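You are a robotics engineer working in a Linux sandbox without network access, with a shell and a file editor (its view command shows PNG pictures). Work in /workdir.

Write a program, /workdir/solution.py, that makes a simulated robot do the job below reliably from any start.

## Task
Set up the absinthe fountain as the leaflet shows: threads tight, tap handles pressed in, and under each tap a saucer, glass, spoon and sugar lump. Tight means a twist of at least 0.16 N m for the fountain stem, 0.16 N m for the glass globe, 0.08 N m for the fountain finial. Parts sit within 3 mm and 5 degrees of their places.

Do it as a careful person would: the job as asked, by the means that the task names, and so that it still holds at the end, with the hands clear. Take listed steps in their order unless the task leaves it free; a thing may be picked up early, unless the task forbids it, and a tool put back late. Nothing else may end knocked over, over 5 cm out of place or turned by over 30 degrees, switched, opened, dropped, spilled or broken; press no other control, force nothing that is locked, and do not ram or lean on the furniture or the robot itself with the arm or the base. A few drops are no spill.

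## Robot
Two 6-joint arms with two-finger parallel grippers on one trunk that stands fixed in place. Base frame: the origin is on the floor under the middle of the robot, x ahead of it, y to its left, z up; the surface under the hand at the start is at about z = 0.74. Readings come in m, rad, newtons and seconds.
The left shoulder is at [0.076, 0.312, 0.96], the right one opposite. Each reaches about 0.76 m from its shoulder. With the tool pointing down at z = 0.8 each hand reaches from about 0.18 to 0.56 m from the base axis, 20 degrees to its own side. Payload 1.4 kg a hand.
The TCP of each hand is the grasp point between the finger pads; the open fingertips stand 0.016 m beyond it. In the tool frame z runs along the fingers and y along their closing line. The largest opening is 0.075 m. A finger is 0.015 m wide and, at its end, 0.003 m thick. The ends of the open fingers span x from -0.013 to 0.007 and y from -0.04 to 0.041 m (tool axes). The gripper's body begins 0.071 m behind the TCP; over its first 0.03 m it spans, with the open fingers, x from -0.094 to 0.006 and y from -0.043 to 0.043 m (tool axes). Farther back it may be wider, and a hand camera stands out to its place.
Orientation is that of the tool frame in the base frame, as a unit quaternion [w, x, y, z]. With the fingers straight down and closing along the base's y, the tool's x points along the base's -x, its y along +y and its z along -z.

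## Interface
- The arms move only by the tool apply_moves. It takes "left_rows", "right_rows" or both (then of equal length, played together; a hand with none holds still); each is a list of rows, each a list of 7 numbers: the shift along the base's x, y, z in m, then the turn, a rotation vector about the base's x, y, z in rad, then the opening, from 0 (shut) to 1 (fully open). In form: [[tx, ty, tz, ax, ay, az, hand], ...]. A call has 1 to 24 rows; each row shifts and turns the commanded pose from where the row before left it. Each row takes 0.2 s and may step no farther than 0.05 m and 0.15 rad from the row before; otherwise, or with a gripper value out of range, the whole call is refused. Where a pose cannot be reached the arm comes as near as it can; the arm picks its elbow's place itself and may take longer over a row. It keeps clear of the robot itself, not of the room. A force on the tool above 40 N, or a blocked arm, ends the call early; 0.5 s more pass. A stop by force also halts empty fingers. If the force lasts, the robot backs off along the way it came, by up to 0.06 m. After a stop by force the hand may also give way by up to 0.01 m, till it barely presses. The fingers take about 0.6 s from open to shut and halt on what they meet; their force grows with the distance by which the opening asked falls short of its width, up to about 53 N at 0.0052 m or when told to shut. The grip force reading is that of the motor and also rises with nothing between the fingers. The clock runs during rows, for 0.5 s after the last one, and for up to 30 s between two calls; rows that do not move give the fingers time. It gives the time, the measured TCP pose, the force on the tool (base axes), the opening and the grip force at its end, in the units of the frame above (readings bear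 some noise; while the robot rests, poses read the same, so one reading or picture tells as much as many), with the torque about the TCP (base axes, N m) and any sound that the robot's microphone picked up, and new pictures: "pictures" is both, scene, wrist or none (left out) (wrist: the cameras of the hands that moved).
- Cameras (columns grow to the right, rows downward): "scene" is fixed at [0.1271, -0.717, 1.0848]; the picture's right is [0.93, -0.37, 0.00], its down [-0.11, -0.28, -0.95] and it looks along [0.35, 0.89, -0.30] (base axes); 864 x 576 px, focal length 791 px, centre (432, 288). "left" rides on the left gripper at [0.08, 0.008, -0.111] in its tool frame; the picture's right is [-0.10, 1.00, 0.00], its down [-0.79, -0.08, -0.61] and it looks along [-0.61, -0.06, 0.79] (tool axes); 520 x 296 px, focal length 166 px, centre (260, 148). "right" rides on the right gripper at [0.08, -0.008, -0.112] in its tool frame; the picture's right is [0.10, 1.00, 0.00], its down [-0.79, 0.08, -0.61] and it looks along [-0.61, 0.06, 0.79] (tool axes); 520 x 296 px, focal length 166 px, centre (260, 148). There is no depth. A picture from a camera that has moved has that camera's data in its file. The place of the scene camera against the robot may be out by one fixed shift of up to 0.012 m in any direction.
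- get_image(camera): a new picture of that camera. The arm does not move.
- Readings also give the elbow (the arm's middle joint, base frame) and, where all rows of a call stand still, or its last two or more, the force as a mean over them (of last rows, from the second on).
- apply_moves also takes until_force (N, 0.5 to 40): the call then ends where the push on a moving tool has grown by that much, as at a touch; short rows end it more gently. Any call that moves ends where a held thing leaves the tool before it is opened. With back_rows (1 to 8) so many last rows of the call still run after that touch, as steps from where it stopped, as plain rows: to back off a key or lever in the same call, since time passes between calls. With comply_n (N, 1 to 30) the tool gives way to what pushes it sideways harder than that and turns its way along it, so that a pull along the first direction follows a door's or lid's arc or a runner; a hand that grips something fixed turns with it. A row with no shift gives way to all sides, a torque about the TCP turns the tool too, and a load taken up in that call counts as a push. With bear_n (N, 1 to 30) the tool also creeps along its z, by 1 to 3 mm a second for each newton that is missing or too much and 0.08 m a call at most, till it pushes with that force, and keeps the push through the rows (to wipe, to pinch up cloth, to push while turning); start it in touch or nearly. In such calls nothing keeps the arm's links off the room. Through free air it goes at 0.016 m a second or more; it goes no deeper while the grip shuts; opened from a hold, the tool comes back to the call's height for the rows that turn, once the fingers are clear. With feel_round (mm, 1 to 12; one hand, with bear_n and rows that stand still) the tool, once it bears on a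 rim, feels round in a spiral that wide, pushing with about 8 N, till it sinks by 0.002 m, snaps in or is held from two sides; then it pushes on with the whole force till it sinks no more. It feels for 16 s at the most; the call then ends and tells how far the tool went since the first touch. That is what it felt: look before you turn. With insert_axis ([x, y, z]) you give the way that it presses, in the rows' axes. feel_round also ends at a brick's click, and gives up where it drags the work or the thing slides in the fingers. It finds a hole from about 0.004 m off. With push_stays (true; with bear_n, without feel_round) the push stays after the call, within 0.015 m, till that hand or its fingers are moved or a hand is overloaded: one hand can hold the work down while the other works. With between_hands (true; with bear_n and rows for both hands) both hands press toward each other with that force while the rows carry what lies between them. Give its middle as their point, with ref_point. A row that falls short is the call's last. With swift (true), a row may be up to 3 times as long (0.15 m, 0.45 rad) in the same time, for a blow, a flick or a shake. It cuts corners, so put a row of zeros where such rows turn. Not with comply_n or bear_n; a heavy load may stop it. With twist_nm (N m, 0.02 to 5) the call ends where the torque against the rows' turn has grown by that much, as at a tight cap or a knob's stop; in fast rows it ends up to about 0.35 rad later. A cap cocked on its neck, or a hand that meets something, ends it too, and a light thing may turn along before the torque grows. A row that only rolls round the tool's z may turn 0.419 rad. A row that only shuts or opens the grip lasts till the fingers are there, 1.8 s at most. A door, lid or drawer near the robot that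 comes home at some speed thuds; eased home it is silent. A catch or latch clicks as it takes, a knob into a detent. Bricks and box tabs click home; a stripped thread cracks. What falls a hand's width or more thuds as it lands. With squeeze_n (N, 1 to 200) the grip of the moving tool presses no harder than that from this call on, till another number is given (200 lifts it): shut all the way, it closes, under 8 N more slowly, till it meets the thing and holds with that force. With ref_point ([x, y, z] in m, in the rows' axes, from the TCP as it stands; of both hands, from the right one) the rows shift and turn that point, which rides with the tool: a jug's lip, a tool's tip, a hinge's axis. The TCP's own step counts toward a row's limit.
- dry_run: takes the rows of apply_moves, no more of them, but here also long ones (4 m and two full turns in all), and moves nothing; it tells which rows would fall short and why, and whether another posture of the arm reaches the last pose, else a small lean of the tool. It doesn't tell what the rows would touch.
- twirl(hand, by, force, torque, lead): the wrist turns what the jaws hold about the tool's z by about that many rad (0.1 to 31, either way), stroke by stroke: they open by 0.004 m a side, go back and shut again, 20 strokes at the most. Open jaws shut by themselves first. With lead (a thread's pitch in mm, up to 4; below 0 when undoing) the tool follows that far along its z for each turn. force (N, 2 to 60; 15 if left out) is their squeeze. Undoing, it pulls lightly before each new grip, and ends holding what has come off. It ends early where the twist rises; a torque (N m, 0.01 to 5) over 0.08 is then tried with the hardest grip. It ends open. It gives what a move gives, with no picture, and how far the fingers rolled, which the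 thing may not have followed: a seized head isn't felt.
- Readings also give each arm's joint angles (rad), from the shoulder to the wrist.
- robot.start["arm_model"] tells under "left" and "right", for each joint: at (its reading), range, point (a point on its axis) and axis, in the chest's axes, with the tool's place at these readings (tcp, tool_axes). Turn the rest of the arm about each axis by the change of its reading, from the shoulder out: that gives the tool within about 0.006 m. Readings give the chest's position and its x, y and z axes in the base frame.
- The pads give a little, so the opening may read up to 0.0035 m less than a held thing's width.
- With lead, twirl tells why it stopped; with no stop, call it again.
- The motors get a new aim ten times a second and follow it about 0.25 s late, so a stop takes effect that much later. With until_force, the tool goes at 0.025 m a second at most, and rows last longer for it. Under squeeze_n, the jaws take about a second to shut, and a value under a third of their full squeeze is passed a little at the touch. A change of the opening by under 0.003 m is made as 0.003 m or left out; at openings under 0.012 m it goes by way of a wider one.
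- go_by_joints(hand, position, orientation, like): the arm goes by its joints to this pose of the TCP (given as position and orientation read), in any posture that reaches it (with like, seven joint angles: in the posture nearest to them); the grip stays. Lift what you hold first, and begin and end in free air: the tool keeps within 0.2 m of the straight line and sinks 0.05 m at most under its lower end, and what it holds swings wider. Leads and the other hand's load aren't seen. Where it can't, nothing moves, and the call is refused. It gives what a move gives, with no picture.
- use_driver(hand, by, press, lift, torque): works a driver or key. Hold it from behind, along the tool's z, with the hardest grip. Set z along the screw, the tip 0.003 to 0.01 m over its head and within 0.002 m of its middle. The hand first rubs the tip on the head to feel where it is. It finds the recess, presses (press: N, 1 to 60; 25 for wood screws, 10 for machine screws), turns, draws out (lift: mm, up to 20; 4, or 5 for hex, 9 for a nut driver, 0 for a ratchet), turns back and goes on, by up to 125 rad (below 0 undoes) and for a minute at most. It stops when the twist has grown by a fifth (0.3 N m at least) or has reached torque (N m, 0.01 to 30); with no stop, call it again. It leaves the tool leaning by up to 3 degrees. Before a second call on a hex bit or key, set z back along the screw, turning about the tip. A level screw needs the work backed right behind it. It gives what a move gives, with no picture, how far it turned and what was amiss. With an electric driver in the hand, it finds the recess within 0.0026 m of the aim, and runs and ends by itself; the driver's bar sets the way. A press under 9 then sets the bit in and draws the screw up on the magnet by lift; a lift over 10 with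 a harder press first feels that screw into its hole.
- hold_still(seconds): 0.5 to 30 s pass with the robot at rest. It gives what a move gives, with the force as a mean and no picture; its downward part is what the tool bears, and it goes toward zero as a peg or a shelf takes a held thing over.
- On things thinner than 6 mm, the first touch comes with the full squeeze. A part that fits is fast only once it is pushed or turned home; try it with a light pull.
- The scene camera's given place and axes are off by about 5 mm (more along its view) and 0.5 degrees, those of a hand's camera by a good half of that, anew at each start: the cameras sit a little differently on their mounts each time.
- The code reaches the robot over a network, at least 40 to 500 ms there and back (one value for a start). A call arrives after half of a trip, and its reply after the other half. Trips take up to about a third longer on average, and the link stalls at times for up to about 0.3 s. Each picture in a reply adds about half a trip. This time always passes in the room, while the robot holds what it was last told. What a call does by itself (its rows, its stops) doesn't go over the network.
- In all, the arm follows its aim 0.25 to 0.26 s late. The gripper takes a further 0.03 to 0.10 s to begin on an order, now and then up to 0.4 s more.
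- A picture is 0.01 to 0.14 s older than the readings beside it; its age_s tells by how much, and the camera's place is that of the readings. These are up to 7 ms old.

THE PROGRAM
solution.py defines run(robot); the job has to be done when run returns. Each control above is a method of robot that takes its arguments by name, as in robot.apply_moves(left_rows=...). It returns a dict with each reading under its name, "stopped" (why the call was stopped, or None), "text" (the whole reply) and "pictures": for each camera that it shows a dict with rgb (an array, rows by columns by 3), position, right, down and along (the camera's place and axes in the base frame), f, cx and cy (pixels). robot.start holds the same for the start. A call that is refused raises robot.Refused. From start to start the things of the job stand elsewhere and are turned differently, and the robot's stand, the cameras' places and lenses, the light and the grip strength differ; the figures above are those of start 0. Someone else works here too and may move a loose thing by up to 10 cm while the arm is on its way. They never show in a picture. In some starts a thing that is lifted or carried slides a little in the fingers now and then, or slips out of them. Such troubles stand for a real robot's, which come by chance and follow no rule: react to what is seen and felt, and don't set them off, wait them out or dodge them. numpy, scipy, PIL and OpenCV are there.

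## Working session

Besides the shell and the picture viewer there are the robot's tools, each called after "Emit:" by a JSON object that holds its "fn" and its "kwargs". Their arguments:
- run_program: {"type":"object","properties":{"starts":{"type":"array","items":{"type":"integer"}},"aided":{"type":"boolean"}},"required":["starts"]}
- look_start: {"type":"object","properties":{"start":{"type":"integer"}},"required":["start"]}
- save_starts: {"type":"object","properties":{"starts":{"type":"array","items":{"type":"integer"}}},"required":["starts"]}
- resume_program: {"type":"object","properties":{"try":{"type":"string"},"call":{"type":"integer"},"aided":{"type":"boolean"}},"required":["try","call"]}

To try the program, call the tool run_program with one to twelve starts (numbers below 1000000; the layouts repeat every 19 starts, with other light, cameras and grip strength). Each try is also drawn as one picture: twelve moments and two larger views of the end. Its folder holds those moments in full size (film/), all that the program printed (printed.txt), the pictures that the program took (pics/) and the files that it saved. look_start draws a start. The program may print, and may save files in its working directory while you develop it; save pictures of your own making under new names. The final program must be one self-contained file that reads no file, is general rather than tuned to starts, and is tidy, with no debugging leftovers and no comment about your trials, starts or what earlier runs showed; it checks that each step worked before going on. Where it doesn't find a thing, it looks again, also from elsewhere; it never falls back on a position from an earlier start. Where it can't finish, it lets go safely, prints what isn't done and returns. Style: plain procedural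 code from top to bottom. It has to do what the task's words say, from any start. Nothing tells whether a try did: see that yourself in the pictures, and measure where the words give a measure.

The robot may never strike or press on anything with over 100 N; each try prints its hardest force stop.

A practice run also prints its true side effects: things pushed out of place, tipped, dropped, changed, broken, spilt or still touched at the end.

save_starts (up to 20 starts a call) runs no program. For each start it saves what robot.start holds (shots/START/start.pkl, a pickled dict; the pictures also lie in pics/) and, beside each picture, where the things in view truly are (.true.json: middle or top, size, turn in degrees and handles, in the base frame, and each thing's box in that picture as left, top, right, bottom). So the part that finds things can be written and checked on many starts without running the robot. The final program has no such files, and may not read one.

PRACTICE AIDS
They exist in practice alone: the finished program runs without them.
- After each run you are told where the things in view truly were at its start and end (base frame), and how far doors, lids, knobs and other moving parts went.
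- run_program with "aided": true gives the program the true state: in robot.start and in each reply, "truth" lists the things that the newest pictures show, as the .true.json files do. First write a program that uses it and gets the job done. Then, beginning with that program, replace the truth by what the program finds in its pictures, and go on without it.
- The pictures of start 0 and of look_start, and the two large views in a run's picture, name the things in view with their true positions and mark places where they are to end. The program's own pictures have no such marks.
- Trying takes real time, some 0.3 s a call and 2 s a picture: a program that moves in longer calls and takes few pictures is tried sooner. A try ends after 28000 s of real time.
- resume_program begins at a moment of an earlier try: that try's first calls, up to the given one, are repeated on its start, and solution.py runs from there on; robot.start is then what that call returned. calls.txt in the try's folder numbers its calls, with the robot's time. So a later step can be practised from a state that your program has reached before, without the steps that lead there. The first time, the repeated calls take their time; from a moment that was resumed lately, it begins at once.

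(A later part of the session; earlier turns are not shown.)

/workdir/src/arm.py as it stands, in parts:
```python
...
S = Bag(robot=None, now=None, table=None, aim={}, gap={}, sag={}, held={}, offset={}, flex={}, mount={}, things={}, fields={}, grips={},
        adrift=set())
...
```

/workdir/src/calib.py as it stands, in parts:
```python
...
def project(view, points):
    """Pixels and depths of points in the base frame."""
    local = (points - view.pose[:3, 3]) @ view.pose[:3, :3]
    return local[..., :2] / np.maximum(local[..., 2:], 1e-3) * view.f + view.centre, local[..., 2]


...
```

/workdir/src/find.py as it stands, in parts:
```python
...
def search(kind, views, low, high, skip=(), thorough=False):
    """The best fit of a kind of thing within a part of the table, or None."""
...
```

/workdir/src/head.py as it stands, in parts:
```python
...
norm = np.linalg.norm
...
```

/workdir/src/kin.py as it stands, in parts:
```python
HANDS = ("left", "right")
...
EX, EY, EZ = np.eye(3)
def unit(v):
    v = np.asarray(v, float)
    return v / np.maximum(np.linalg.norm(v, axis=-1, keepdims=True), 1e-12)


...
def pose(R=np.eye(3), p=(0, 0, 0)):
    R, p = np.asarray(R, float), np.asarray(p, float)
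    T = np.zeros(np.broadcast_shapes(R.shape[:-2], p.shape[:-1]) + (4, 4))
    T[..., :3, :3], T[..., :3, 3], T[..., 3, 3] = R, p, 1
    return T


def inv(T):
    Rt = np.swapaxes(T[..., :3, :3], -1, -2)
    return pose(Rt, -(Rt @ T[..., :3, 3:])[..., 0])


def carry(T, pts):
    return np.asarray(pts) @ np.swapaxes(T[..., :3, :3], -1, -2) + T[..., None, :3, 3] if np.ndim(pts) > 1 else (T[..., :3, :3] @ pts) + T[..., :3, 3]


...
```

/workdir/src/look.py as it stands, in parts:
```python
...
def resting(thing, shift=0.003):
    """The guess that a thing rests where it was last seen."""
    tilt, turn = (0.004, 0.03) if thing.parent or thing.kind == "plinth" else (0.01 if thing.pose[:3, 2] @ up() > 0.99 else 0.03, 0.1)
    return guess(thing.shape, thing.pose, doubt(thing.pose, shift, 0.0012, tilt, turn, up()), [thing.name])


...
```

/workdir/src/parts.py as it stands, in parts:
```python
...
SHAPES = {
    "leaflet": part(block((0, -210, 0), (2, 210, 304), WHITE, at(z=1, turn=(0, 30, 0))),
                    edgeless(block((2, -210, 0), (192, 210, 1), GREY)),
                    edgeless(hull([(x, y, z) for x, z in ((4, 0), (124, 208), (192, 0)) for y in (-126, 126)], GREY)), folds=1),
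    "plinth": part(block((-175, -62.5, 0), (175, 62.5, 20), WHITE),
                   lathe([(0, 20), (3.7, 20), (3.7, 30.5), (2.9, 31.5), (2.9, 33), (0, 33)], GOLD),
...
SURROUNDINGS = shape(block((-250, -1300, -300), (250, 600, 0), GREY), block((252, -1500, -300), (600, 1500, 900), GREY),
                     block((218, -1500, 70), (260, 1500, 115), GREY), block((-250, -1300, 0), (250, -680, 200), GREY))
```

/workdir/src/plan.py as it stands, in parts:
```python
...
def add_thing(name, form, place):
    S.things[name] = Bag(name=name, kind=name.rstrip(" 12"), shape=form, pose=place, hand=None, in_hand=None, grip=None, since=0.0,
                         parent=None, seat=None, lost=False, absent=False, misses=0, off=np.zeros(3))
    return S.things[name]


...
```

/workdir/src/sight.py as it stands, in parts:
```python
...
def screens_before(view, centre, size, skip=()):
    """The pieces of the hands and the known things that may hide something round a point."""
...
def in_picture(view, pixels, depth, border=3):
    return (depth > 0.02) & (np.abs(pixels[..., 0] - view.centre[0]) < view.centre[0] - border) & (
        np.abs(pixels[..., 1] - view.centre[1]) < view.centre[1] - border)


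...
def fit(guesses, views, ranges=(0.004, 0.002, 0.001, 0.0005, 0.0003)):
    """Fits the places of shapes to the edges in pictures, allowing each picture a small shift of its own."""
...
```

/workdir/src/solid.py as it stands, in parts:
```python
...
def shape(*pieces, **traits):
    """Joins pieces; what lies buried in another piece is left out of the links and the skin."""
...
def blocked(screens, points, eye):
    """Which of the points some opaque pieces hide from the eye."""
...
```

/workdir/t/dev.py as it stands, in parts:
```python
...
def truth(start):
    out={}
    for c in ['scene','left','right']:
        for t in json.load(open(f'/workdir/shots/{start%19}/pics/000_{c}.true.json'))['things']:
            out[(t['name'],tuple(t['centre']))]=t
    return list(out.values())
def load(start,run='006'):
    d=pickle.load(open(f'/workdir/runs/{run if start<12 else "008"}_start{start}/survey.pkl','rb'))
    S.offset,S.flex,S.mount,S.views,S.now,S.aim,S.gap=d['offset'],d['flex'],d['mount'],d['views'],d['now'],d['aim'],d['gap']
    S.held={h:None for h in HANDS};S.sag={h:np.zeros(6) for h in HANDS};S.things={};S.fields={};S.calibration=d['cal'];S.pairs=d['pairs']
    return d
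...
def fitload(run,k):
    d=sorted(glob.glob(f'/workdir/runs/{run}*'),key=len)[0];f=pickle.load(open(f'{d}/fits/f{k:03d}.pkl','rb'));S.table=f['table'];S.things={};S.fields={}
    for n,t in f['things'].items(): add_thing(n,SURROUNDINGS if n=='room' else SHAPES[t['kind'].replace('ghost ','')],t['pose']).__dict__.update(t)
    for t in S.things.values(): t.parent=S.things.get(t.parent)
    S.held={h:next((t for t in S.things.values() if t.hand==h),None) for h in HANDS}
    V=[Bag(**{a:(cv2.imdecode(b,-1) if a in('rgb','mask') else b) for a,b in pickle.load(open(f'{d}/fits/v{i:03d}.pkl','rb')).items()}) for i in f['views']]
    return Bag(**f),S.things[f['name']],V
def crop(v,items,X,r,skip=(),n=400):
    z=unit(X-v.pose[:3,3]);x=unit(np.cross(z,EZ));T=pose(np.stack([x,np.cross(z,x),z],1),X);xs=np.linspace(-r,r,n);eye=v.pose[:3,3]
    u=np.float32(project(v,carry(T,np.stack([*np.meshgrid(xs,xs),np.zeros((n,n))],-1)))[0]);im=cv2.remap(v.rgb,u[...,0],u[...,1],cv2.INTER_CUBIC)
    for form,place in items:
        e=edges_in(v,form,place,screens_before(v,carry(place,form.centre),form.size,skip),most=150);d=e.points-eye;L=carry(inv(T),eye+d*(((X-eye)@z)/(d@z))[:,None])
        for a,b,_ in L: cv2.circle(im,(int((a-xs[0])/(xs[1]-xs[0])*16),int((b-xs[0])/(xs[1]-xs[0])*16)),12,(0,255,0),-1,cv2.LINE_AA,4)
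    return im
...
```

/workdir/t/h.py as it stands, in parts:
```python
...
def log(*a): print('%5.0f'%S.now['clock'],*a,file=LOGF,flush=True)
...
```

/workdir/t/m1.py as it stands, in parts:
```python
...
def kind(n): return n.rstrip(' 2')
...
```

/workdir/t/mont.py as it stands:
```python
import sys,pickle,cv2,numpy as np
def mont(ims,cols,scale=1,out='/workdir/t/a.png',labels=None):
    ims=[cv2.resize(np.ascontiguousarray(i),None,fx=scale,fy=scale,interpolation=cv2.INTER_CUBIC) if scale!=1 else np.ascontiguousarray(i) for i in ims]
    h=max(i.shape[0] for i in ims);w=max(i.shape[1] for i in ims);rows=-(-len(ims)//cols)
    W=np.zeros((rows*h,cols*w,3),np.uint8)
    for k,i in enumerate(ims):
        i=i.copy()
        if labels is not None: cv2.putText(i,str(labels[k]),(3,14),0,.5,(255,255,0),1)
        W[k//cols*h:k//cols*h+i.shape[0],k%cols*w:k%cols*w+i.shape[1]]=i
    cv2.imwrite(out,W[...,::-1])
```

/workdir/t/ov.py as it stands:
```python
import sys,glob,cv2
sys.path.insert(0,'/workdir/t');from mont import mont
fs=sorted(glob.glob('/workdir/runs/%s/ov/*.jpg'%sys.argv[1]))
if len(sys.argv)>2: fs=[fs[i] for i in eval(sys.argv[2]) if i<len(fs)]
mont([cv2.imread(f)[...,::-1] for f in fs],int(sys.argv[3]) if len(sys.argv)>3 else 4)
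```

```bash
cd /workdir; cat t/dev.py | cut -c1-220; grep "sugar 2" runs/038_start3/log.txt | cut -c1-150 | head -12
```

```text
import os
os.environ['OPENBLAS_NUM_THREADS']='1'
import sys,pickle,time,glob,json
sys.path.insert(0,'/workdir/t')
for _m in open('/workdir/src/ORDER').read().split():
    exec(compile(open(f'/workdir/src/{_m}.py').read(),f'/workdir/src/{_m}.py','exec'))
from mont import mont
np.set_printoptions(precision=3,suppress=True,linewidth=200)
def reset():
    for h in HANDS: S.offset[h]=np.zeros(6);S.flex[h]=USUAL_FLEX.copy();S.mount[h]=nominal_mount(h);S.held[h]=None
def truth(start):
    out={}
    for c in ['scene','left','right']:
        for t in json.load(open(f'/workdir/shots/{start%19}/pics/000_{c}.true.json'))['things']:
            out[(t['name'],tuple(t['centre']))]=t
    return list(out.values())
def load(start,run='006'):
    d=pickle.load(open(f'/workdir/runs/{run if start<12 else "008"}_start{start}/survey.pkl','rb'))
    S.offset,S.flex,S.mount,S.views,S.now,S.aim,S.gap=d['offset'],d['flex'],d['mount'],d['views'],d['now'],d['aim'],d['gap']
    S.held={h:None for h in HANDS};S.sag={h:np.zeros(6) for h in HANDS};S.things={};S.fields={};S.calibration=d['cal'];S.pairs=d['pairs']
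    return d
def cloud():
    P=S.pairs;V=S.views
    first=np.cumsum([0]+[len(v.spots) for v in V[:30]]);spots=np.concatenate([v.spots for v in V[:30]]);T=np.array([v.pose for v in V])
    a=np.einsum('nij,nj->ni',T[P[:,0],:3,:3],spots[first[P[:,0]]+P[:,1]]);b=np.einsum('nij,nj->ni',T[P[:,2],:3,:3],spots[first[P[:,2]]+P[:,3]])
    ca,cb=T[P[:,0],:3,3],T[P[:,2],:3,3];n=np.cross(a,b);nn=(n*n).sum(1)
    ta=(np.cross(cb-ca,b)*n).sum(1)/nn;tb=(np.cross(cb-ca,a)*n).sum(1)/nn
    ok=(nn>0.3**2)&(ta>0.05)&(tb>0.05)&(ta<.6)&(tb<.6)
    return ((ca+a*ta[:,None]+cb+b*tb[:,None])/2)[ok]
def rectify(v,T,xs,ys):
    G=np.stack([*np.meshgrid(xs,ys),np.zeros((len(ys),len(xs)))],-1)
    u,d=project(v,G@T[:3,:3].T+T[:3,3]);u=np.float32(u);u[d<.02]=-99
    return cv2.remap(v.rgb,u[...,0],u[...,1],cv2.INTER_CUBIC),cv2.remap(1-hand_mask(v),u[...,0],u[...,1],cv2.INTER_NEAREST)>0,d
def ortho(views,T,xs,ys):
    A=[]
    for v in views:
        im,ok,d=rectify(v,T,xs,ys);A.append(np.where((ok&(d<.5))[...,None],np.float32(im),np.nan))
    import warnings;warnings.simplefilter('ignore')
    return np.uint8(np.nan_to_num(np.nanmedian(A,0)))
def grid(im,xs,ys,step,every=1):
    im=np.ascontiguousarray(im);ov=im.copy()
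    for ax,vals in enumerate((xs,ys)):
        for k in range(int(np.ceil(min(vals)/step)),int(np.floor(max(vals)/step))+1):
            p=int(round((k*step-vals[0])/(vals[1]-vals[0])))
            cv2.line(ov,*([(p,0),(p,9999)] if ax==0 else [(0,p),(9999,p)]),(0,255,255) if k%every==0 else (0,140,140),1)
            if k%every==0: cv2.putText(im,'%g'%round(k*step*1000),(p+2,10) if ax==0 else (0,p-2),0,.38,(255,255,0),1);cv2.putText(ov,'%g'%round(k*step*1000),(p+2,10) if ax==0 else (0,p-2),0,.38,(255,255,0),1)
    return cv2.addWeighted(im,.7,ov,.3,0)
def close():
    load(0);return pickle.load(open('/workdir/runs/007_start0/close.pkl','rb'))
def facing(v,X,up=EZ):
    z=unit(X-v.pose[:3,3]);x=unit(np.cross(z,up));return pose(np.stack([x,np.cross(z,x),z],1),X)
def upgrade(V):
    for v in V:
        if hasattr(v,'tools'): v.mask=hand_mask(v);continue
        P=v.pose.copy();T=v.tool.copy();q=v.q.copy()
        v.time=1.0;v.gaps={v.hand:v.gap,other(v.hand):.075};v.facing=rest_joints(other(v.hand))-S.offset[other(v.hand)];v.facing_torque=np.zeros(6)
        place_view(v);v.pose,v.tool,v.q=P,T,q;v.tools[v.hand]=T;prepare(v)
    return V
def overlay(v,items,X,r,size=380,aspect=.76,up=EZ,skip=()):
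    T=facing(v,X,up);xs=np.linspace(-r,r,size);k=int(size*(1-aspect)/2);ys=xs[k:size-k];im=rectify(v,T,xs,ys)[0];eye=v.pose[:3,3]
    for form,place in items:
        e=edges_in(v,form,place,screens_before(v,carry(place,form.centre),form.size,skip),most=600);d=e.points-eye;P=eye+d*(((X-eye)@T[:3,2])/(d@T[:3,2]))[:,None];L=carry(inv(T),P)
        for (x,y,_),o in zip(L,e.outline): cv2.circle(im,(int((x-xs[0])/(xs[1]-xs[0])*16),int((y-ys[0])/(xs[1]-xs[0])*16)),12,(0,255,0) if o else (255,0,255),-1,cv2.LINE_AA,4)
    return im
def found(s):
    load(s);upgrade(S.views);S.table,P=pickle.load(open(f'/workdir/t/found{s}.pkl','rb'))
    for n,p in P.items(): add_thing(n,SHAPES[n.rstrip(' 12')],p)
    add_thing('room',SURROUNDINGS,S.table)
def topview(scale=450,extra=()):
    im=np.full((int(.75*scale),int(1.45*scale),3),30,np.uint8);px=lambda P:np.int32(np.c_[(.98-P[:,1])*scale,(.88-P[:,0])*scale])
    cv2.fillConvexPoly(im,cv2.convexHull(px(carry(S.table,TABLE.corners))),(70,75,85))
    for h in HANDS:
        for r in (.5,.6,.7): cv2.circle(im,tuple(px(np.array([[.06,.3*SIDE[h]]]))[0]),int(r*scale),(0,110,0) if h=='left' else (110,0,0),1)
    col={GOLD:(230,180,0),STEEL:(170,190,200),GLASS:(90,200,230),WHITE:(235,235,235),WOOD:(150,100,60),RED:(255,0,0),BLUE:(0,0,255),BLACK:(0,0,0),GREY:(120,120,120)}
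    A=[(carry(t.pose,t.shape.skin),t.shape.paints) for t in S.things.values() if t.kind in SHAPES]+[(P,np.full(len(P),RED)) for P in extra]
    P=np.concatenate([a for a,_ in A]);M=np.concatenate([m for _,m in A]);o=np.argsort(P[:,2])
    for (u,v),m in zip(px(P[o]),M[o]): cv2.circle(im,(int(u),int(v)),0,col[m],-1)
    return im
def state(run,cp):
    d=pickle.load(open(f'/workdir/runs/{run}/cp_{cp}.pkl','rb'));things=d.pop('things');held=d.pop('held');S.__dict__.update(d);S.things={}
    for n,t in things.items(): add_thing(n,SURROUNDINGS if n=='room' else SHAPES[n.rstrip(' 12')],t['pose']).__dict__.update(t)
    S.held={h:S.things.get(n) for h,n in held.items()}
    C=pickle.load(open(f'/workdir/runs/{run}/calls.pkl','rb'));S.now=[c[3] for c in C if c[0]<=S.count and c[1]!='get_image'][-1]
    S.views=pickle.load(open(f'/workdir/runs/{run}/views.pkl','rb'));return S.views
def dpose(A,B):
    return 'd%s r%s'%(((B[:3,3]-A[:3,3])*1000).round(1),np.degrees(rotvec(B[:3,:3]@A[:3,:3].T)).round(2))
def fitload(run,k):
    d=sorted(glob.glob(f'/workdir/runs/{run}*'),key=len)[0];f=pickle.load(open(f'{d}/fits/f{k:03d}.pkl','rb'));S.table=f['table'];S.things={};S.fields={}
    for n,t in f['things'].items(): add_thing(n,SURROUNDINGS if n=='room' else SHAPES[t['kind'].replace('ghost ','')],t['pose']).__dict__.update(t)
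    for t in S.things.values(): t.parent=S.things.get(t.parent)
    S.held={h:next((t for t in S.things.values() if t.hand==h),None) for h in HANDS}
    V=[Bag(**{a:(cv2.imdecode(b,-1) if a in('rgb','mask') else b) for a,b in pickle.load(open(f'{d}/fits/v{i:03d}.pkl','rb')).items()}) for i in f['views']]
    return Bag(**f),S.things[f['name']],V
def crop(v,items,X,r,skip=(),n=400):
    z=unit(X-v.pose[:3,3]);x=unit(np.cross(z,EZ));T=pose(np.stack([x,np.cross(z,x),z],1),X);xs=np.linspace(-r,r,n);eye=v.pose[:3,3]
    u=np.float32(project(v,carry(T,np.stack([*np.meshgrid(xs,xs),np.zeros((n,n))],-1)))[0]);im=cv2.remap(v.rgb,u[...,0],u[...,1],cv2.INTER_CUBIC)
    for form,place in items:
        e=edges_in(v,form,place,screens_before(v,carry(place,form.centre),form.size,skip),most=150);d=e.points-eye;L=carry(inv(T),eye+d*(((X-eye)@z)/(d@z))[:,None])
        for a,b,_ in L: cv2.circle(im,(int((a-xs[0])/(xs[1]-xs[0])*16),int((b-xs[0])/(xs[1]-xs[0])*16)),12,(0,255,0),-1,cv2.LINE_AA,4)
    return im
def note(*a): pass
def log(*a): print(*a)
def moment(run,k,cp,count=None):
    """state at fit k of a run (calibration from checkpoint cp), with the fit applied"""
    d=sorted(glob.glob(f'/workdir/runs/{run}*'),key=len)[0];st=int(d.split('start')[-1])
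    if cp: c=pickle.load(open(cp if '/' in cp else f'{d}/cp_{cp}.pkl','rb'))
    else: load(st);c=dict(adrift=set())
    for key in('things','held','last','count'): c.pop(key,0)
    S.__dict__.update(c);f,th,V=fitload(run,k);C=pickle.load(open(f'{d}/calls.pkl','rb'))
    last=[x for x in C if x[1]!='get_image' and x[3]['clock']<=V[-1].time+.01][-1];S.now=last[3];S.aim=last[4]
    if f.hand: th.in_hand=f.place
    else: th.pose=f.place
    return f,th,V
def ghosts():
    G={n:add_thing('ghost '+n,S.things[n].shape,np.eye(4)) for n,p,seat in STEPS[:2]+STEPS[3:6]}
    for n,p,seat in STEPS[:2]+STEPS[3:6]: G[n].pose=(G[p].pose if p in G else S.things[p].pose)@seat;G[n].since=1e9
  808 ===== sugar 2 right c1.3 at [ 0.   0.  11.4] w16/28 p86/86 to [ 449.  -258.3  736.8] stop
  823   [136] place sugar 2 d[0.6 -0.6 -0. ] r[0. -0. -0.1] sup [13] [37]
  823 TROUBLE the sugar 2 is not where it was
  850   [137] found 0.32 sugar 2 d[0.7 -0.1 0.1] r[-0. -0.1 2.3] sup [40 23 18  8] [66 67 53 46]
  850 ===== sugar 2 right c2.8 at [ 0.   0.  10.8] w16/28 p87/88 to [525.8 -85.7 736. ] stop
  867   [138] place sugar 2 d[-0.7 -1. -0.1] r[0. -0.  0.1] sup [15] [38]
  867 TROUBLE the sugar 2 is not where it was
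  894   [139] found 0.38 sugar 2 d[-0.3 0.3 0.1] r[0. -0.1 3.5] sup [31 22 19 27] [81 65 54 59]
  894 ===== sugar 2 left c2.5 at [ 0.   0.  11.7] w16/28 p56/57 to [611.8 528.1 735.9] stop
  917   [140] place sugar 2 d[0.2 -1.  0.1] r[-0. -0. -0.3] sup [19] [48]
  920   [141] place sugar 2 d[1.5 0.9 0.5] r[-0.  0. -0.2] sup [12 19] [48 62]
  920 TROUBLE the sugar 2 is not where it was
```

```bash
cd /workdir; python3 t/ov.py 038_start3 "[136,137,138,139,140,141,142,143]" 4
```

```text
(no output)
```

View /workdir/t/a.png

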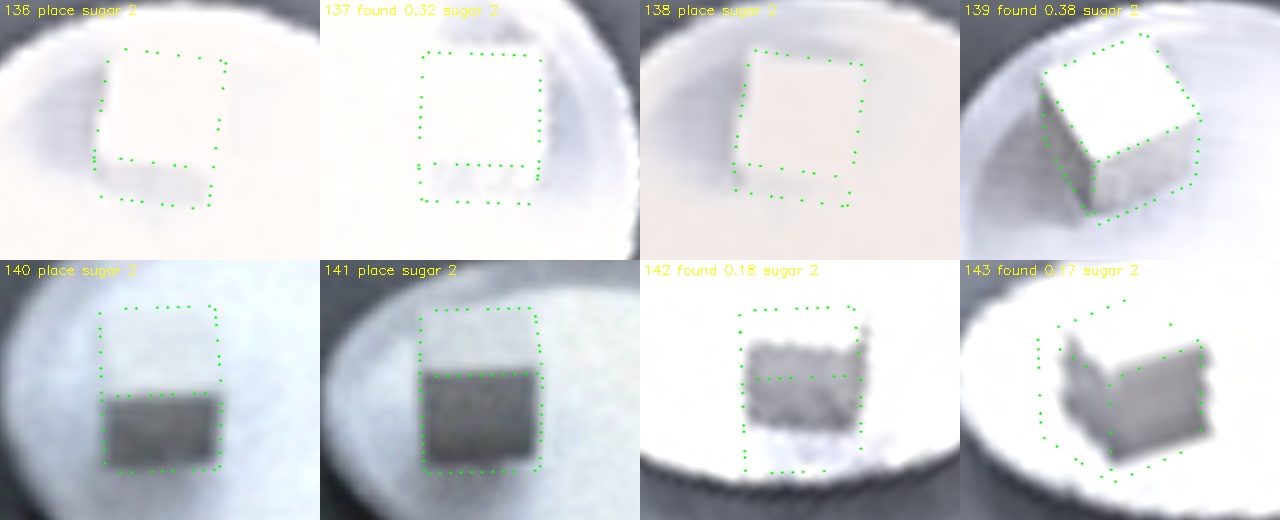

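```bash
cd /workdir; cat > t/a5.py <<'E'
import pickle,re,sys,numpy as np
np.set_printoptions(precision=1,suppress=True,linewidth=200)
run=sys.argv[1];kind=sys.argv[2]
import glob
for d in sorted(glob.glob(f'runs/{run}_start*'),key=lambda s:int(s.split('start')[1])):
    try: D=pickle.load(open(d+'/truth.pkl','rb'))
    except: continue
    L=open(d+'/log.txt').read()
    allT={}
    for n,a,b,T in D:
        for t in T: allT[(t['name'],tuple(np.round(t['centre'],2)))]=t
    for n,a,b,T in D:
        if not n.startswith(kind): continue
        blk=L.split('===== '+n)[-1].split('=====')[0]
        pl=[t for t in allT.values() if 'plinth' in t['name']][0];y=np.radians(pl['yaw']);ax=np.array([np.cos(y),np.sin(y)]);ax*=-np.sign(ax[1])
        nom=np.array(pl['centre'][:2])+ax*.1175*(1 if n[-1]=='1' else -1)
        near=lambda k,T:min((t for t in T if t['name'].endswith(k)),key=lambda t:np.linalg.norm(np.array(t['centre'][:2])-nom))
        me=near(kind.replace('sugar','lump'),T);c=np.array(me['centre'][:2])
        if kind=='spoon': yy=np.radians(me['yaw']);u=np.array([np.cos(yy),np.sin(yy)]);c=c+.0319*u*np.sign(u[0])
        par={'glass':'saucer','spoon':'glass','sugar':'glass'}.get(kind)
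        first=[x for x in D if x[0]==(par or 'q')+n[-2:]]
        p=np.array(near(par,first[0][3])['centre'][:2]) if par else nom
        g=lambda k:' '.join(re.sub(r'\s+',' ',m) for m in re.findall(k+r' (\[.*?\])',blk))
        print(d.split('start')[1],n,blk.split()[0][0],re.search(r'p\d+/\d+|p-?\d+/-?\d+',blk).group(),'nom',(c-nom)*1000,'par',(c-p)*1000,'| crept',g('crept'),'cent',g('centred'),'hand',g('handed'),'off',g(' off'))
E
python3 t/a5.py 038 saucer; python3 t/a5.py 038 glass; python3 t/a5.py 038 spoon;  python3 t/a5.py 038 sugar
```

```text
3 saucer 1 l p34/35 nom [-0.9 -0.7] par [-0.9 -0.7] | crept [ 1.5 -0.1 -1.1] cent [ 0.3 -0.5 1.4] hand [-0.6 -1.2 -1.3] off [-0.4 -1.3 -0.5] [-1.3 -1.3 -0.4]
3 saucer 2 l p35/35 nom [-0.1  0.7] par [-0.1  0.7] | crept [ 0.5 -0.4 -0.8] cent [-0.1 0.1 0.5] hand [-0.4 0.6 0.2] off [-1. 1.1 0. ] [-0.7 0.3 0.2]
5 saucer 1 l p35/36 nom [-3.   0.5] par [-3.   0.5] | crept [ 1.1 -0.3 -0.8] cent [-0.2 0.3 0.7] hand [-0.5 -0.5 -0.4] off [-1. -0.2 -0.4] [-1.4 0.4 -0.2]
5 saucer 2 l p36/36 nom [0.  2.5] par [0.  2.5] | crept [ 0.5 -1.1 0.2] cent [-0. -0.2 1.3] hand [-0.3 2.1 -1. ] off [-1. 1.4 -0.3] [-0.6 2.3 -0.6]
7 saucer 1 l p35/36 nom [-1.1 -0.5] par [-1.1 -0.5] | crept [ 0.3 0.8 -1.4] cent [-0. -0.6 0.8] hand [ 0.5 -0.9 -0.1] off [-0.3 -0.9 -0.3] [-0.8 -0.7 -0.5]
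7 saucer 2 l p35/36 nom [-0.9  1.5] par [-0.9  1.5] | crept [ 0.5 -1.4 1. ] cent [ 0.2 -0.3 1.4] hand [-0.3 1.8 -2.1] off [-1.5 1.2 -0.4] [-1.6 1.9 -0.7]
13 saucer 1 l p36/36 nom [-3.1 -1.6] par [-3.1 -1.6] | crept [ 0.8 -0.3 -0.4] cent [0.4 0. 1.6] hand [ 0.6 -0.9 -0.3] off [-0.4 -0.1 0.3] [-0.8 -0.3 -0.3]
13 saucer 2 l p36/36 nom [ 0.1 -0.4] par [ 0.1 -0.4] | crept [ 0.8 0.2 -0.8] cent [ 0.5 -0.1 1.3] hand [ 0. 0.2 -0.1] off [ 1.2 2. -0.8] [ 0.2 -0.4 -1.1]
15 saucer 1 l p34/35 nom [0.2 0.2] par [0.2 0.2] | crept [ 0.7 0.7 -1.5] cent [0.1 0.1 1.3] hand [-0.2 -1.2 -0.4] off [-0.6 -0.4 -0.3] [-0.9 -0.5 -1. ]
15 saucer 2 l p36/36 nom [-1.2 -0.2] par [-1.2 -0.2] | crept [ 1.6 -0.4 -1.2] cent [-0.5 -0.5 1.1] hand [-0.6 0.1 -0.1] off [-0.7 1.5 -0.7] [-1.6 0.2 0.6]
17 saucer 1 l p35/36 nom [-2.8  0.2] par [-2.8  0.2] | crept [ 1.7 0.3 -0.7] cent [-0.4 0.7 1.2] hand [-1.1 -0.8 -0. ] off [-1.6 0.2 0. ] [-1.3 -0.1 -0.2]
17 saucer 2 l p35/35 nom [-0.2 -0.2] par [-0.2 -0.2] | crept [ 2. -0.1 -0.3] cent [ 0.1 -0.1 1.6] hand [-0. -0.4 -0.9] off [-0.8 -0.1 -0.3] [-0.8 0. -0.3]
18 saucer 1 l p35/36 nom [-1.3 -1.1] par [-1.3 -1.1] | crept [ 1.1 1.3 -1.1] cent [ 0.2 -0.2 2. ] hand [-0.8 -0.5 -0.7] off [-0.7 -1.2 0.1] [-0.8 -1.2 -0.4]
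18 saucer 2 l p35/36 nom [2.3 1.1] par [2.3 1.1] | crept [ 1.1 -0.8 -0.6] cent [0.5 0.1 1.3] hand [ 0.6 0.9 -1.1] off [0.1 0.9 0.6] [ 1.2 1.6 -0.1]
3 glass 1 l p22/22 nom [-1.9  0.3] par [-1.  1.] | crept [ 2.9 -0.7 2.4] cent [-0.1 0.6 0.5] hand [-1.2 0.1 -0.2] off [-0.5 0.8 0.9] [-0.5 0.9 0.5]
3 glass 2 l p20/20 nom [-2.1 -0.3] par [-2. -1.] | crept [3.1 1.3 2.3] cent [ 0.4 -0.3 1.4] hand [-2.6 0.5 -0. ] off [-1.1 -0.7 1.2] [-1.2 -1. 0.8]
5 glass 1 l p18/19 nom [-5.   0.5] par [-2.  0.] | crept [ 2.2 -1.2 2.6] cent [ 0. -0.2 1.8] hand [-2.1 -1. 0.4] off [-0.8 0.6 0.8] [-2.4 -0. 0.6]
5 glass 2 l p26/25 nom [-3.   3.5] par [-3.  1.] | crept [6.4 0.1 2.1] cent [0.3 0.6 1.2] hand [-0.6 1.3 0.5] off [-0.1 -1.3 0.1] [-0.4 -0.6 0.7]
7 glass 1 l p18/18 nom [-3.1 -0.5] par [-2.  0.] | crept [ 2.2 -2. 3. ] cent [ 0.9 -0.2 1.4] hand [-0.2 -0.6 0.1] off [-0.4 1. 0.3] [-1.3 0.4 0.2]
7 glass 2 l p18/18 nom [-0.9  0.5] par [ 0. -1.] | crept [ 3.6 -0.4 2.8] cent [-0.2 -0.1 0.9] hand [-0.4 -0.1 0.2] off [-0.3 -1. 1.3] [-0.3 -1.4 0.5]
13 glass 1 l p19/19 nom [-3.1 -1.6] par [0. 0.] | crept [ 3.5 -2. 4.6] cent [ 2.9 -4.2 5.5] hand [ 2.3 -1.4 2. ] off [0.5 0.5 1. ] [-0.4 0.5 0.9]
13 glass 2 l p45/45 nom [-1.9  0.6] par [-2.  1.] | crept [ 1.8 -2.3 1.4] cent [-0.3 -0.3 0.7] hand [-0.8 1.5 0.2] off [-1.2 -0.7 0.7] [-2.4 0.7 1.2]
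15 glass 1 l p21/22 nom [0.2 0.2] par [0. 0.] | crept [ 3.3 -1. 2.9] cent [-0.1 -0.5 1.4] hand [-0.6 0. 0.2] off [-0.2 1.4 1.1] [-0.3 1.4 1.1]
15 glass 2 l p21/21 nom [-3.2 -1.2] par [-2. -1.] | crept [2.7 0.9 3.9] cent [ 0.3 -0. 1.3] hand [-1.8 0.7 -1.4] off [-0.5 -1.5 1.9] [-0.9 -1.4 1.8]
17 glass 1 l p18/19 nom [-2.8  0.2] par [0. 0.] | crept [ 2.5 -2.2 1.7] cent [-1.2 0.1 0.4] hand [-1. -0.4 0.3] off [-0.1 0.8 1.2] [-0.2 0.7 1. ]
17 glass 2 l p11/12 nom [-2.2 -0.2] par [-2.  0.] | crept [ 3. -0.2 1.2] cent [1.1 0.6 2. ] hand [-0.2 0.1 0.1] off [0.8 0.4 1.8] [-0.7 0.4 0.7]
18 glass 1 l p44/44 nom [-2.3 -4.1] par [-1. -3.] | crept [ 0.5 0.6 -1.4] cent [-0.2 0.5 1.7] hand [-1.5 -2.3 0.1] off [ 0.5 0.3 -0.1] [-0.3 -1. 1.5]
18 glass 2 l p18/18 nom [-1.7  2.1] par [-4.  1.] | crept [4.3 1.1 2.6] cent [1.3 1.3 1.7] hand [-0.1 1. 0.3] off [-1. -0.7 1.4] [-1.6 -0.3 0.4]
3 spoon 1 l p52/53 nom [-2.   1.1] par [-0.2  0.8] | crept [ 2.7 -1.2 2.1] cent [-0.5 -0.1 1.5] hand  off [1.1 0.3 0.1]
3 spoon 2 l p52/53 nom [ 1.7 -1. ] par [ 3.9 -0.7] | crept [2.1 1.3 3. ] cent [ 0.3 -0.1 1.4] hand  off [2.1 0.1 1.4]
5 spoon 1 l p47/47 nom [-5.1  0.5] par [-0.1  0. ] | crept [ 2.2 -1.2 0.8] cent [ 0.4 -0.4 1.2] hand  off [ 0.4 -0. 0. ]
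5 spoon 2 l p42/42 nom [-2.1  5.1] par [0.9 1.6] | crept [3.9 1.1 2.2] cent [-0.3 0.1 1.5] hand  off [0.3 0.4 0.4]
7 spoon 1 l p55/55 nom [-2.2 -1. ] par [ 0.9 -0.4] | crept [ 3.5 -2.4 3.6] cent [0.2 0. 1.8] hand  off [ 0.6 -0.5 1.5]
7 spoon 2 l p55/55 nom [0.9 0.1] par [ 1.9 -0.4] | crept [ 4.7 -0.5 3.7] cent [-0.7 0.1 1.2] hand  off [0.7 0.3 1.4]
13 spoon 1 l p55/56 nom [-2.2 -1.5] par [0.9 0.1] | crept [ 3.3 -1.8 2. ] cent [ 0.1 -0. 0.8] hand  off [-0.2 -0.6 0.8]
13 spoon 2 l p55/56 nom [1.  0.7] par [2.9 0.1] | crept [4.5 1.3 2.2] cent [-0.1 0.2 1.6] hand  off [0.8 0. 0.8]
15 spoon 1 l p54/54 nom [-1.  1.] par [-1.2  0.8] | crept [ 3.2 -1.4 0.8] cent [-0.1 0.1 1.4] hand  off [-0.6 0. -0.4]
15 spoon 2 l p56/56 nom [-0.3 -0.9] par [2.9 0.3] | crept [3.2 1.3 2.1] cent [-0.1 0.3 0.6] hand  off [0.7 1.1 0.6]
17 spoon 1 l p55/55 nom [-1.  1.] par [1.8 0.8] | crept [ 2.7 -2.1 1.7] cent [0.1 0.1 0.9] hand  off [ 0.6 -0.9 0.7]
17 spoon 2 l p57/57 nom [-1.4 -0.4] par [ 0.8 -0.2] | crept [4.2 0.6 1.3] cent [ 0.3 -0.1 1.5] hand  off [0.1 0.4 0.6]
18 spoon 1 l p48/48 nom [-0.6 -1.3] par [1.7 2.9] | crept [ 2.3 -1.7 0.6] cent [ 0.3 -0.4 0.9] hand  off [0.9 0.9 0.1]
18 spoon 2 l p48/48 nom [1.  1.5] par [ 2.7 -0.7] | crept [2.4 1. 3.9] cent [-0.2 0. 0.8] hand  off [0.1 0.1 2. ]
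3 sugar 1 r p45/44 nom [-2.9  0.3] par [-1.  0.] | crept [0.8 0.7 1.1] cent [-0. -0.2 0.4] hand  off [ 0.3 -1.2 -0.7]
5 sugar 1 r p47/47 nom [-4.   1.5] par [1. 1.] | crept [ 1.5 0.9 -0.2] cent [-0.5 -0.3 1.3] hand  off [ 0.5 -0.5 -0.2]
5 sugar 2 l p70/69 nom [-3.   4.5] par [0. 1.] | crept [ 0.5 -0.8 -0.4] cent [-0. -0.1 1.5] hand  off [ 0.3 0.9 -0.4]
7 sugar 1 r p49/49 nom [-2.1 -0.5] par [1. 0.] | crept [2.2 1.6 0.1] cent [ 0.3 -0.1 1.5] hand  off [ 0.1 -0.2 -0.2]
7 sugar 2 l p44/44 nom [2.1 0.5] par [3. 0.] | crept [ 0.5 -0.7 0.3] cent [0.2 0.2 1.6] hand  off [ 0.6 -0.2 -0.2]
13 sugar 1 r p49/49 nom [-1.1 -0.6] par [2. 1.] | crept [1.9 3.6 0.4] cent [-0.1 -0.2 0.5] hand  off [ 0.6 -0.6 -0.3]
13 sugar 2 l p67/66 nom [ 0.1 -1.4] par [ 2. -2.] | crept [ 0.5 -0.9 -0.2] cent [-0.1 0. 1.2] hand  off [-0.5 0.2 -0.4]
15 sugar 1 l p69/68 nom [-1.8  0.2] par [-2.  0.] | crept [ 0.1 0.3 -0.8] cent [0.3 0.1 1.3] hand  off [ 0.1 -1.4 -1.1]
15 sugar 2 l p68/66 nom [-0.2 -2.2] par [ 3. -1.] | crept [ 0.7 -0.6 -0.3] cent [-0.5 -0.5 1.3] hand  off [ 0.4 -0.4 -1.3]
17 sugar 1 r p47/46 nom [-0.8  2.2] par [2. 2.] | crept [ 1.7 2.2 -0. ] cent [ 0.4 -0.1 4.6] hand  off [ 1.1 0.5 -0.4]
17 sugar 2 l p71/69 nom [-1.2 -2.2] par [ 1. -2.] | crept [ 0.8 -0.4 0.2] cent [0.2 0.3 2. ] hand  off [ 0.2 0. -0.9]
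18 sugar 1 r p49/48 nom [-0.3 -4.1] par [2. 0.] | crept [ 0.8 1.3 -1. ] cent [0.3 0.3 1.5] hand  off [ 1. -1.2 -0.3]
18 sugar 2 l p68/67 nom [0.3 1.1] par [ 2. -1.] | crept [-0.1 -1.6 -0.1] cent [-0.3 0. 0.6] hand  off [-0.1 1. -1.2]
```

```bash
cd /workdir; cat > t/gl4.py <<'E'
exec(open('t/dev.py').read())
import re
def glass_sets(runs=('038','037')):
    out=[]
    for run in runs:
      for d in sorted(glob.glob(f'/workdir/runs/{run}_start*'),key=lambda s:int(s.split('start')[1])):
        try: D=pickle.load(open(d+'/truth.pkl','rb'))
        except: continue
        L=open(d+'/log.txt').read();allT={}
        for n,a,b,T in D:
            for t in T: allT[(t['name'],tuple(np.round(t['centre'],2)))]=t
        for n,a,b,T in D:
            if not n.startswith('glass'): continue
            pl=[t for t in allT.values() if 'plinth' in t['name']][0];y=np.radians(pl['yaw']);ax=np.array([np.cos(y),np.sin(y)]);ax*=-np.sign(ax[1])
            nom=np.array(pl['centre'][:2])+ax*.1175*(1 if n[-1]=='1' else -1)
            near=lambda k,T:np.array(min((t for t in T if t['name'].endswith(k)),key=lambda t:np.linalg.norm(np.array(t['centre'][:2])-nom))['centre'][:2])
            off=near('glass',T)-near('saucer',[x for x in D if x[0]=='saucer'+n[-2:]][0][3])
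            ks=[int(k) for k in re.findall(r'\[(\d+)\] inspect '+n,L) if int(k)<b]
            out.append(Bag(run=os.path.basename(d),name=n,off=off,own=ks[-2],glance=ks[-1]))
    return out
if __name__=='__main__':
    G=glass_sets();ims=[]
    for i in eval(sys.argv[1]):
        g=G[i]
        f,th,V=fitload(g.run,g.own);f,th,W=fitload(g.run,g.glance)
        for v in (V+W)[:5]: ims.append(crop(v,[],carry(f.place,np.array([0,0,.06])),.08,n=300)[:,50:250])
    mont(ims,10,.75,'t/a.png')
    print(len(G))
E
python3 t/gl4.py "[0,3,5,7,9,13]"
```

```text
17
```

View /workdir/t/a.png

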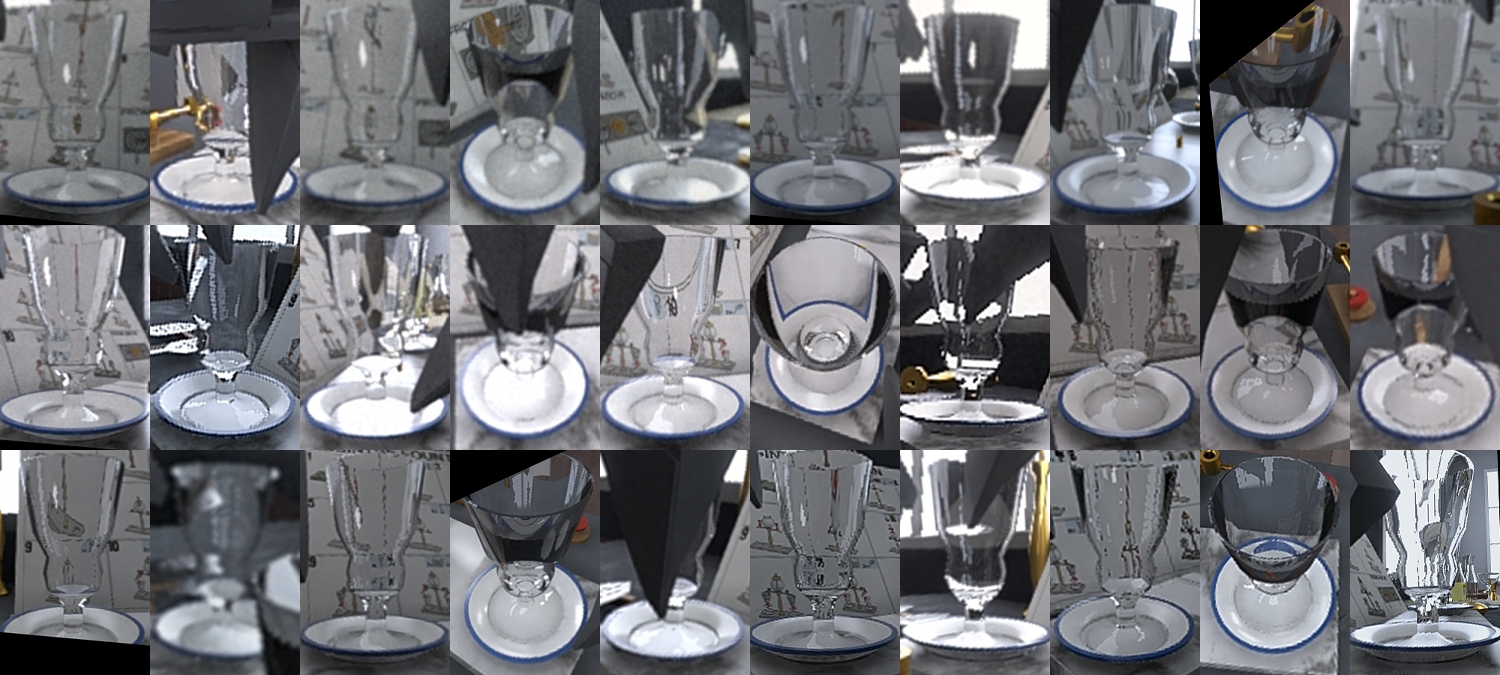

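```bash
cd /workdir; sed -n 1,162p src/solid.py | grep -n "def lathe" ; sed -n '/^def lathe/,/^def rod/p;/^def contour/,/^def thinned/p;/^def shape/,/^def [a-z_]*(/p' src/solid.py; sed -n '/^def edge_scores/,/^def [a-z_]*(/p' src/find.py
```

```text
9:def lathe(profile, material, place=np.eye(4), solid=True, inside_from=99):
def lathe(profile, material, place=np.eye(4), solid=True, inside_from=99):
    """A solid of revolution from its outline, given as (radius, height) in mm, counterclockwise.

    Its links are pairs of surface points with their normals; a contour crosses those that turn away from the eye.
    The stretches of the outline from inside_from on show no contour.
    """
    outline = np.array(profile, float) / 1000
    ends = np.roll(outline, -1, 0)
    low, top, cell = np.array([0, outline[:, 1].min() - 0.006]), outline.max(0), 0.0004
    grid = np.stack(np.meshgrid(*[np.arange(a, b + 0.006, cell) for a, b in zip(low, top)], indexing="ij"), -1)
    distance, inside = np.full(grid.shape[:2], np.inf), np.zeros(grid.shape[:2], bool)
    spacing = np.clip(top[0] / 9, 0.0012, 0.0035)
    normals = unit(ends - outline)[:, ::-1] * (1, -1)
    rings = []
    for k, (a, b) in enumerate(zip(outline, ends)):
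        if a[1] != b[1]:
            inside ^= ((a[1] > grid[..., 1]) != (b[1] > grid[..., 1])) & (
                grid[..., 0] < a[0] + (grid[..., 1] - a[1]) * (b[0] - a[0]) / (b[1] - a[1]))
        if a[0] + b[0] > 0:
            along = np.clip((grid - a) @ (b - a) / ((b - a) @ (b - a)), 0, 1)
            distance = np.minimum(distance, norm(grid - a - along[..., None] * (b - a), axis=-1))
            first, last = [unit(normals[k] + n * (n @ normals[k] > 0.8)) for n in (normals[k - 1], normals[(k + 1) % len(normals)])]
            if k < inside_from:
                rings.append(np.linspace(np.r_[a, first], np.r_[b, last], int(norm(b - a) / spacing) + 2))
    rings = np.concatenate(rings + [rings[0][:1]] * int(outline[:, 0].min() > 0 and inside_from > len(outline)))
    turn = np.linspace(0, 2 * np.pi, int(2 * np.pi * top[0] / spacing) + 7)
    c, s = np.cos(turn)[:, None], np.sin(turn)[:, None]
    r, z, nr, nz = rings.T
    mesh = np.stack([r * c, r * s, z + 0 * c, nr * c, nr * s, nz + 0 * c], -1)
    links = np.concatenate([np.concatenate([mesh[1:, :-1], mesh[1:, 1:]], -1).reshape(-1, 12),
                            np.concatenate([mesh[:-1], mesh[1:]], -1).reshape(-1, 12)])
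    links = links[(norm(links[:, :6] - links[:, 6:], axis=1) > 1e-6) & (norm(links[:, :2], axis=1) > 1e-4)]
    return Bag(planes=None, place=place, material=material, solid=solid, links=links, skin=mesh[1:].reshape(-1, 6),
               table=np.float32(np.where(inside, -distance, distance)), low=low, cell=cell,
               box=np.array([[-top[0], -top[0], outline[:, 1].min()], [top[0], top[0], top[1]]]))


def hull(corners, material, place=np.eye(4), solid=True):
    """A convex solid from its corners in mm."""
    corners = np.array(corners, float) / 1000
    body = ConvexHull(corners)
    spacing = np.clip(np.ptp(corners, axis=0).max() / 60, 0.0015, 0.02)
    links, skin = [], []
    for k, (face, neighbours) in enumerate(zip(body.simplices, body.neighbors)):
        normal = body.equations[k, :3]
        for corner, neighbour in enumerate(neighbours):
            a, b = corners[np.delete(face, corner)]
            if neighbour > k and normal @ body.equations[neighbour, :3] < 0.9999:
                count = int(norm(b - a) / spacing) + 1
                links += [np.r_[p, normal, p, body.equations[neighbour, :3]] for p in a + np.outer(np.arange(count) + 0.5, b - a) / count]
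        count = int(norm(np.cross(*(corners[face[1:]] - corners[face[0]]))) / (3 * spacing) ** 2) + 1
        skin.append(np.c_[rng.dirichlet(np.ones(3), count) @ corners[face], np.tile(normal, (count, 1))])
    links = np.array(links)
    return Bag(planes=np.unique(body.equations.round(6), axis=0), place=place, material=material, solid=solid, links=links,
               skin=np.concatenate(skin + [np.c_[links[:, :3], unit(links[:, 3:6] + links[:, 9:])]]),
               box=np.array([corners.min(0), corners.max(0)]))


def slab(outline, bottom, top, material, place=np.eye(4)):
    return hull([(x, y, z) for x, y in outline for z in (bottom, top)], material, place)


def block(low, high, material, place=np.eye(4)):
    return slab([(x, y) for x in (low[0], high[0]) for y in (low[1], high[1])], low[2], high[2], material, place)


def rod(radius, bottom, top, material, place=np.eye(4), solid=True):
def shape(*pieces, **traits):
    """Joins pieces; what lies buried in another piece is left out of the links and the skin."""
    links, skins, materials, paints = [], [], [], []
    for piece in pieces:
        R, rest = piece.place[:3, :3], [p for p in pieces if p is not piece]
        alike = [p for p in rest if p.material == piece.material]
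        own = (piece.links.reshape(-1, 3) @ R.T).reshape(-1, 4, 3) + np.outer((1, 0, 1, 0), piece.place[:3, 3])
        lean = 0.0005 * (own[:, 1] - own[:, 3])
        kept = (pieces_distance(rest, own[:, 0]) > -0.0004) & (
            np.minimum(pieces_distance(alike, own[:, 0] + lean), pieces_distance(alike, own[:, 0] - lean)) > -0.0002)
        links.append(own[kept])
        materials += [piece.material] * kept.sum()
        skin = np.c_[carry(piece.place, piece.skin[:, :3]), piece.skin[:, 3:] @ R.T]
        skins.append(skin[(pieces_distance(rest, skin[:, :3] + 0.001 * skin[:, 3:]) > 0) & piece.solid])
        paints += [piece.material] * len(skins[-1])
    links, skin = np.concatenate(links), np.concatenate(skins)
    box = np.array([f(np.r_[links[:, 0], skin[:, :3]], 0) for f in (np.min, np.max)])
    size = norm(box[1] - box[0]) / 2
    few = thinned(skin[:, :3], np.clip(size / 9, 0.003, 0.008))
    crease = (norm(links[:, 0] - links[:, 2], axis=1) < 1e-6) & ((links[:, 1] * links[:, 3]).sum(1) < 0.85)
    tangents = np.concatenate([links[:, 1::2], -(links[:, ::2] * links[:, 1::2]).sum(2, keepdims=True)], 2)
    return Bag(pieces=pieces, links=np.float32(links), tangents=np.float32(tangents.transpose(1, 2, 0)).copy(), crease=crease, materials=np.array(materials), skin=skin[few, :3],
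               sparse=skin[thinned(skin[:, :3], np.clip(size / 4, 0.005, 0.02)), :3], normals=skin[few, 3:], paints=np.array(paints)[few], centre=box.mean(0), size=size,
               corners=np.stack(np.meshgrid(*box.T), -1).reshape(-1, 3), **traits)


def opaque(form, place, slack=0.0004):
def contour(form, place, eye):
    """Points on the edges that an eye sees of a shape: their outward normals, materials, and which are on an outline."""
    local = (eye - place[:3, 3]) @ place[:3, :3]
    a, b = np.float32([*local, 1]) @ form.tangents
    outline = (a > 0) != (b > 0)
    found = np.nonzero(outline | form.crease & ((a > 0) | (form.materials == GLASS)))[0]
    (p, n, q, m), a, b, outline = form.links[found].transpose(1, 0, 2), a[found], b[found], outline[found]
    share = np.where(outline, a / np.where(outline, a - b, 1), 0)[:, None]
    points = p + share * (q - p)
    normals = np.where(outline[:, None], n + share * (m - n), np.cross(np.cross(n, m), local - points))
    return carry(place, points), unit(normals) @ place[:3, :3].T, form.materials[found], outline
def edge_scores(view, form, place, shifts, most=40):
    """How well a picture shows a shape's edges when it is shifted from a place, and how much of them it could show."""
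    edges = edges_in(view, form, place, most=most)
    if len(edges.points) <= 8:
        return np.zeros((2,) + shifts.shape[:-1])
    pixels = project(view, edges.points + shifts[..., None, :])[0]
    u, v = np.moveaxis(np.clip(np.rint(pixels), 0, 2 * view.centre).astype(int), -1, 0)
    turn = np.rint(np.arctan2(edges.across[:, 1], edges.across[:, 0]) * 8 / np.pi).astype(int) % 8
    return np.array([edge_field(view)[turn, v, u].sum(-1), edge_field(view)[8, v, u].sum(-1)])


def edge_scan(form, rest, views, low, high, skip=()):
```

```bash
cd /workdir; cat > t/gl5.py <<'E'
__name__='x'
exec(open('t/gl4.py').read())
G=glass_sets();D=[]
for g in G:
    f,th,V=fitload(g.run,g.own);f,th,W=fitload(g.run,g.glance)
    sau=S.things['saucer'+g.name[-2:]];base=resting(sau,.002);fit([base],W);P=base.place
    T=pose(S.table[:3,:3],carry(P,np.array([0,0,.0045]))+np.r_[g.off,0])
    views=V+W
    for v in views: v.screens=screens_before(v,carry(T,th.shape.centre),.09,[th.name])
    D.append(Bag(true=T,views=views,own=len(V),saucer=P,run=g.run,name=g.name,off=g.off,table=S.table,things={n:{k:(x.name if k=='parent' and x else x) for k,x in t.__dict__.items() if k not in('shape','grip')} for n,t in S.things.items()}))
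    for v in views: del v.screens
pickle.dump(D,open('t/glasses.pkl','wb'))
E
python3 t/gl5.py; cat > t/gl6.py <<'E'
exec(open('t/dev.py').read())
D=pickle.load(open('t/glasses.pkl','rb'))
def stage(g):
    S.table=g.table;S.things={};S.fields={}
    for n,t in g.things.items(): add_thing(n,SURROUNDINGS if n=='room' else SHAPES[t['kind'].replace('ghost ','')],t['pose']).__dict__.update(t)
    for t in S.things.values(): t.parent=S.things.get(t.parent)
    S.held={h:None for h in HANDS}
def grad(v):
    im=cv2.GaussianBlur(np.float32(v.rgb).mean(2),(0,0),.6);return im
if __name__=='__main__':
  xs=np.linspace(-.045,.045,226);zs=np.linspace(.135,-.01,363);acc=np.zeros((3,2,len(zs),len(xs)));cnt=np.zeros((3,len(zs),len(xs)))+1e-6
  for g in D:
    stage(g)
    for v in g.views:
        eye=carry(inv(g.true),v.pose[:3,3]);u=unit(eye*(1,1,0));w=np.cross(EZ,u);el=np.degrees(np.arctan2(eye[2]-.06,norm(eye[:2])))
        k=0 if el<12 else 1 if el<32 else 2
        # tangent points: circle of radius |x| seen from the eye
        d=norm(eye[:2]);X,Z=np.meshgrid(xs,zs);s=np.clip(X/d,-.9,.9);P=X[...,None]*(np.sqrt(1-s*s)[...,None]*w+s[...,None]*u)+Z[...,None]*EZ
        W=carry(g.true,P);px,dep=project(v,W);ok=in_picture(v,px,dep)
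        scr=screens_before(v,carry(g.true,np.array([0,0,.06])),.09,[g.name]);sub=W[::6,::6];b=blocked(scr,sub.reshape(-1,3),v.pose[:3,3]).reshape(sub.shape[:2])
        ok&=cv2.resize(np.uint8(cv2.dilate(np.uint8(b),np.ones((3,3)))),ok.shape[::-1],interpolation=0)==0
        if np.median(dep)>.24: continue
        im=cv2.remap(np.float32(v.rgb).mean(2),np.float32(px[...,0]),np.float32(px[...,1]),cv2.INTER_CUBIC);im=cv2.GaussianBlur(im,(0,0),1)
        gx=np.abs(np.gradient(im,axis=1))/.4;fl=v.grain+.045*(im+20);e=gx**2/(gx**2+fl**2)
        acc[k,0]+=e*ok;acc[k,1]+=np.log(im.clip(1)+10)*ok;cnt[k]+=ok
  ims=[]
  prof=np.array([(31, 0), (31, 2.5), (10, 7), (7.5, 12), (7.5, 26), (11, 34), (19.5, 42), (22, 54), (19.7, 64), (28, 80),(34, 125)])/1000
  for j in range(2):
    for k in range(3):
        a=acc[k,j]/cnt[k];lo,hi=np.percentile(a[cnt[k]>3],[1,99.5]);im=cv2.cvtColor(np.uint8(np.clip((a-lo)/(hi-lo),0,1)*255),cv2.COLOR_GRAY2RGB)
        for sgn in(-1,1):
            for r,z in prof: cv2.circle(im,(int((sgn*r+.045)/.0004),int((.135-z)/.0004)),1,(255,0,0),-1)
        ims.append(im);print(cnt[k].max())
  mont(ims,6,1.15,'t/a.png')
E
python3 t/gl6.py
```

```text
50.000001
17.000001
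20.000001
50.000001
17.000001
20.000001
```

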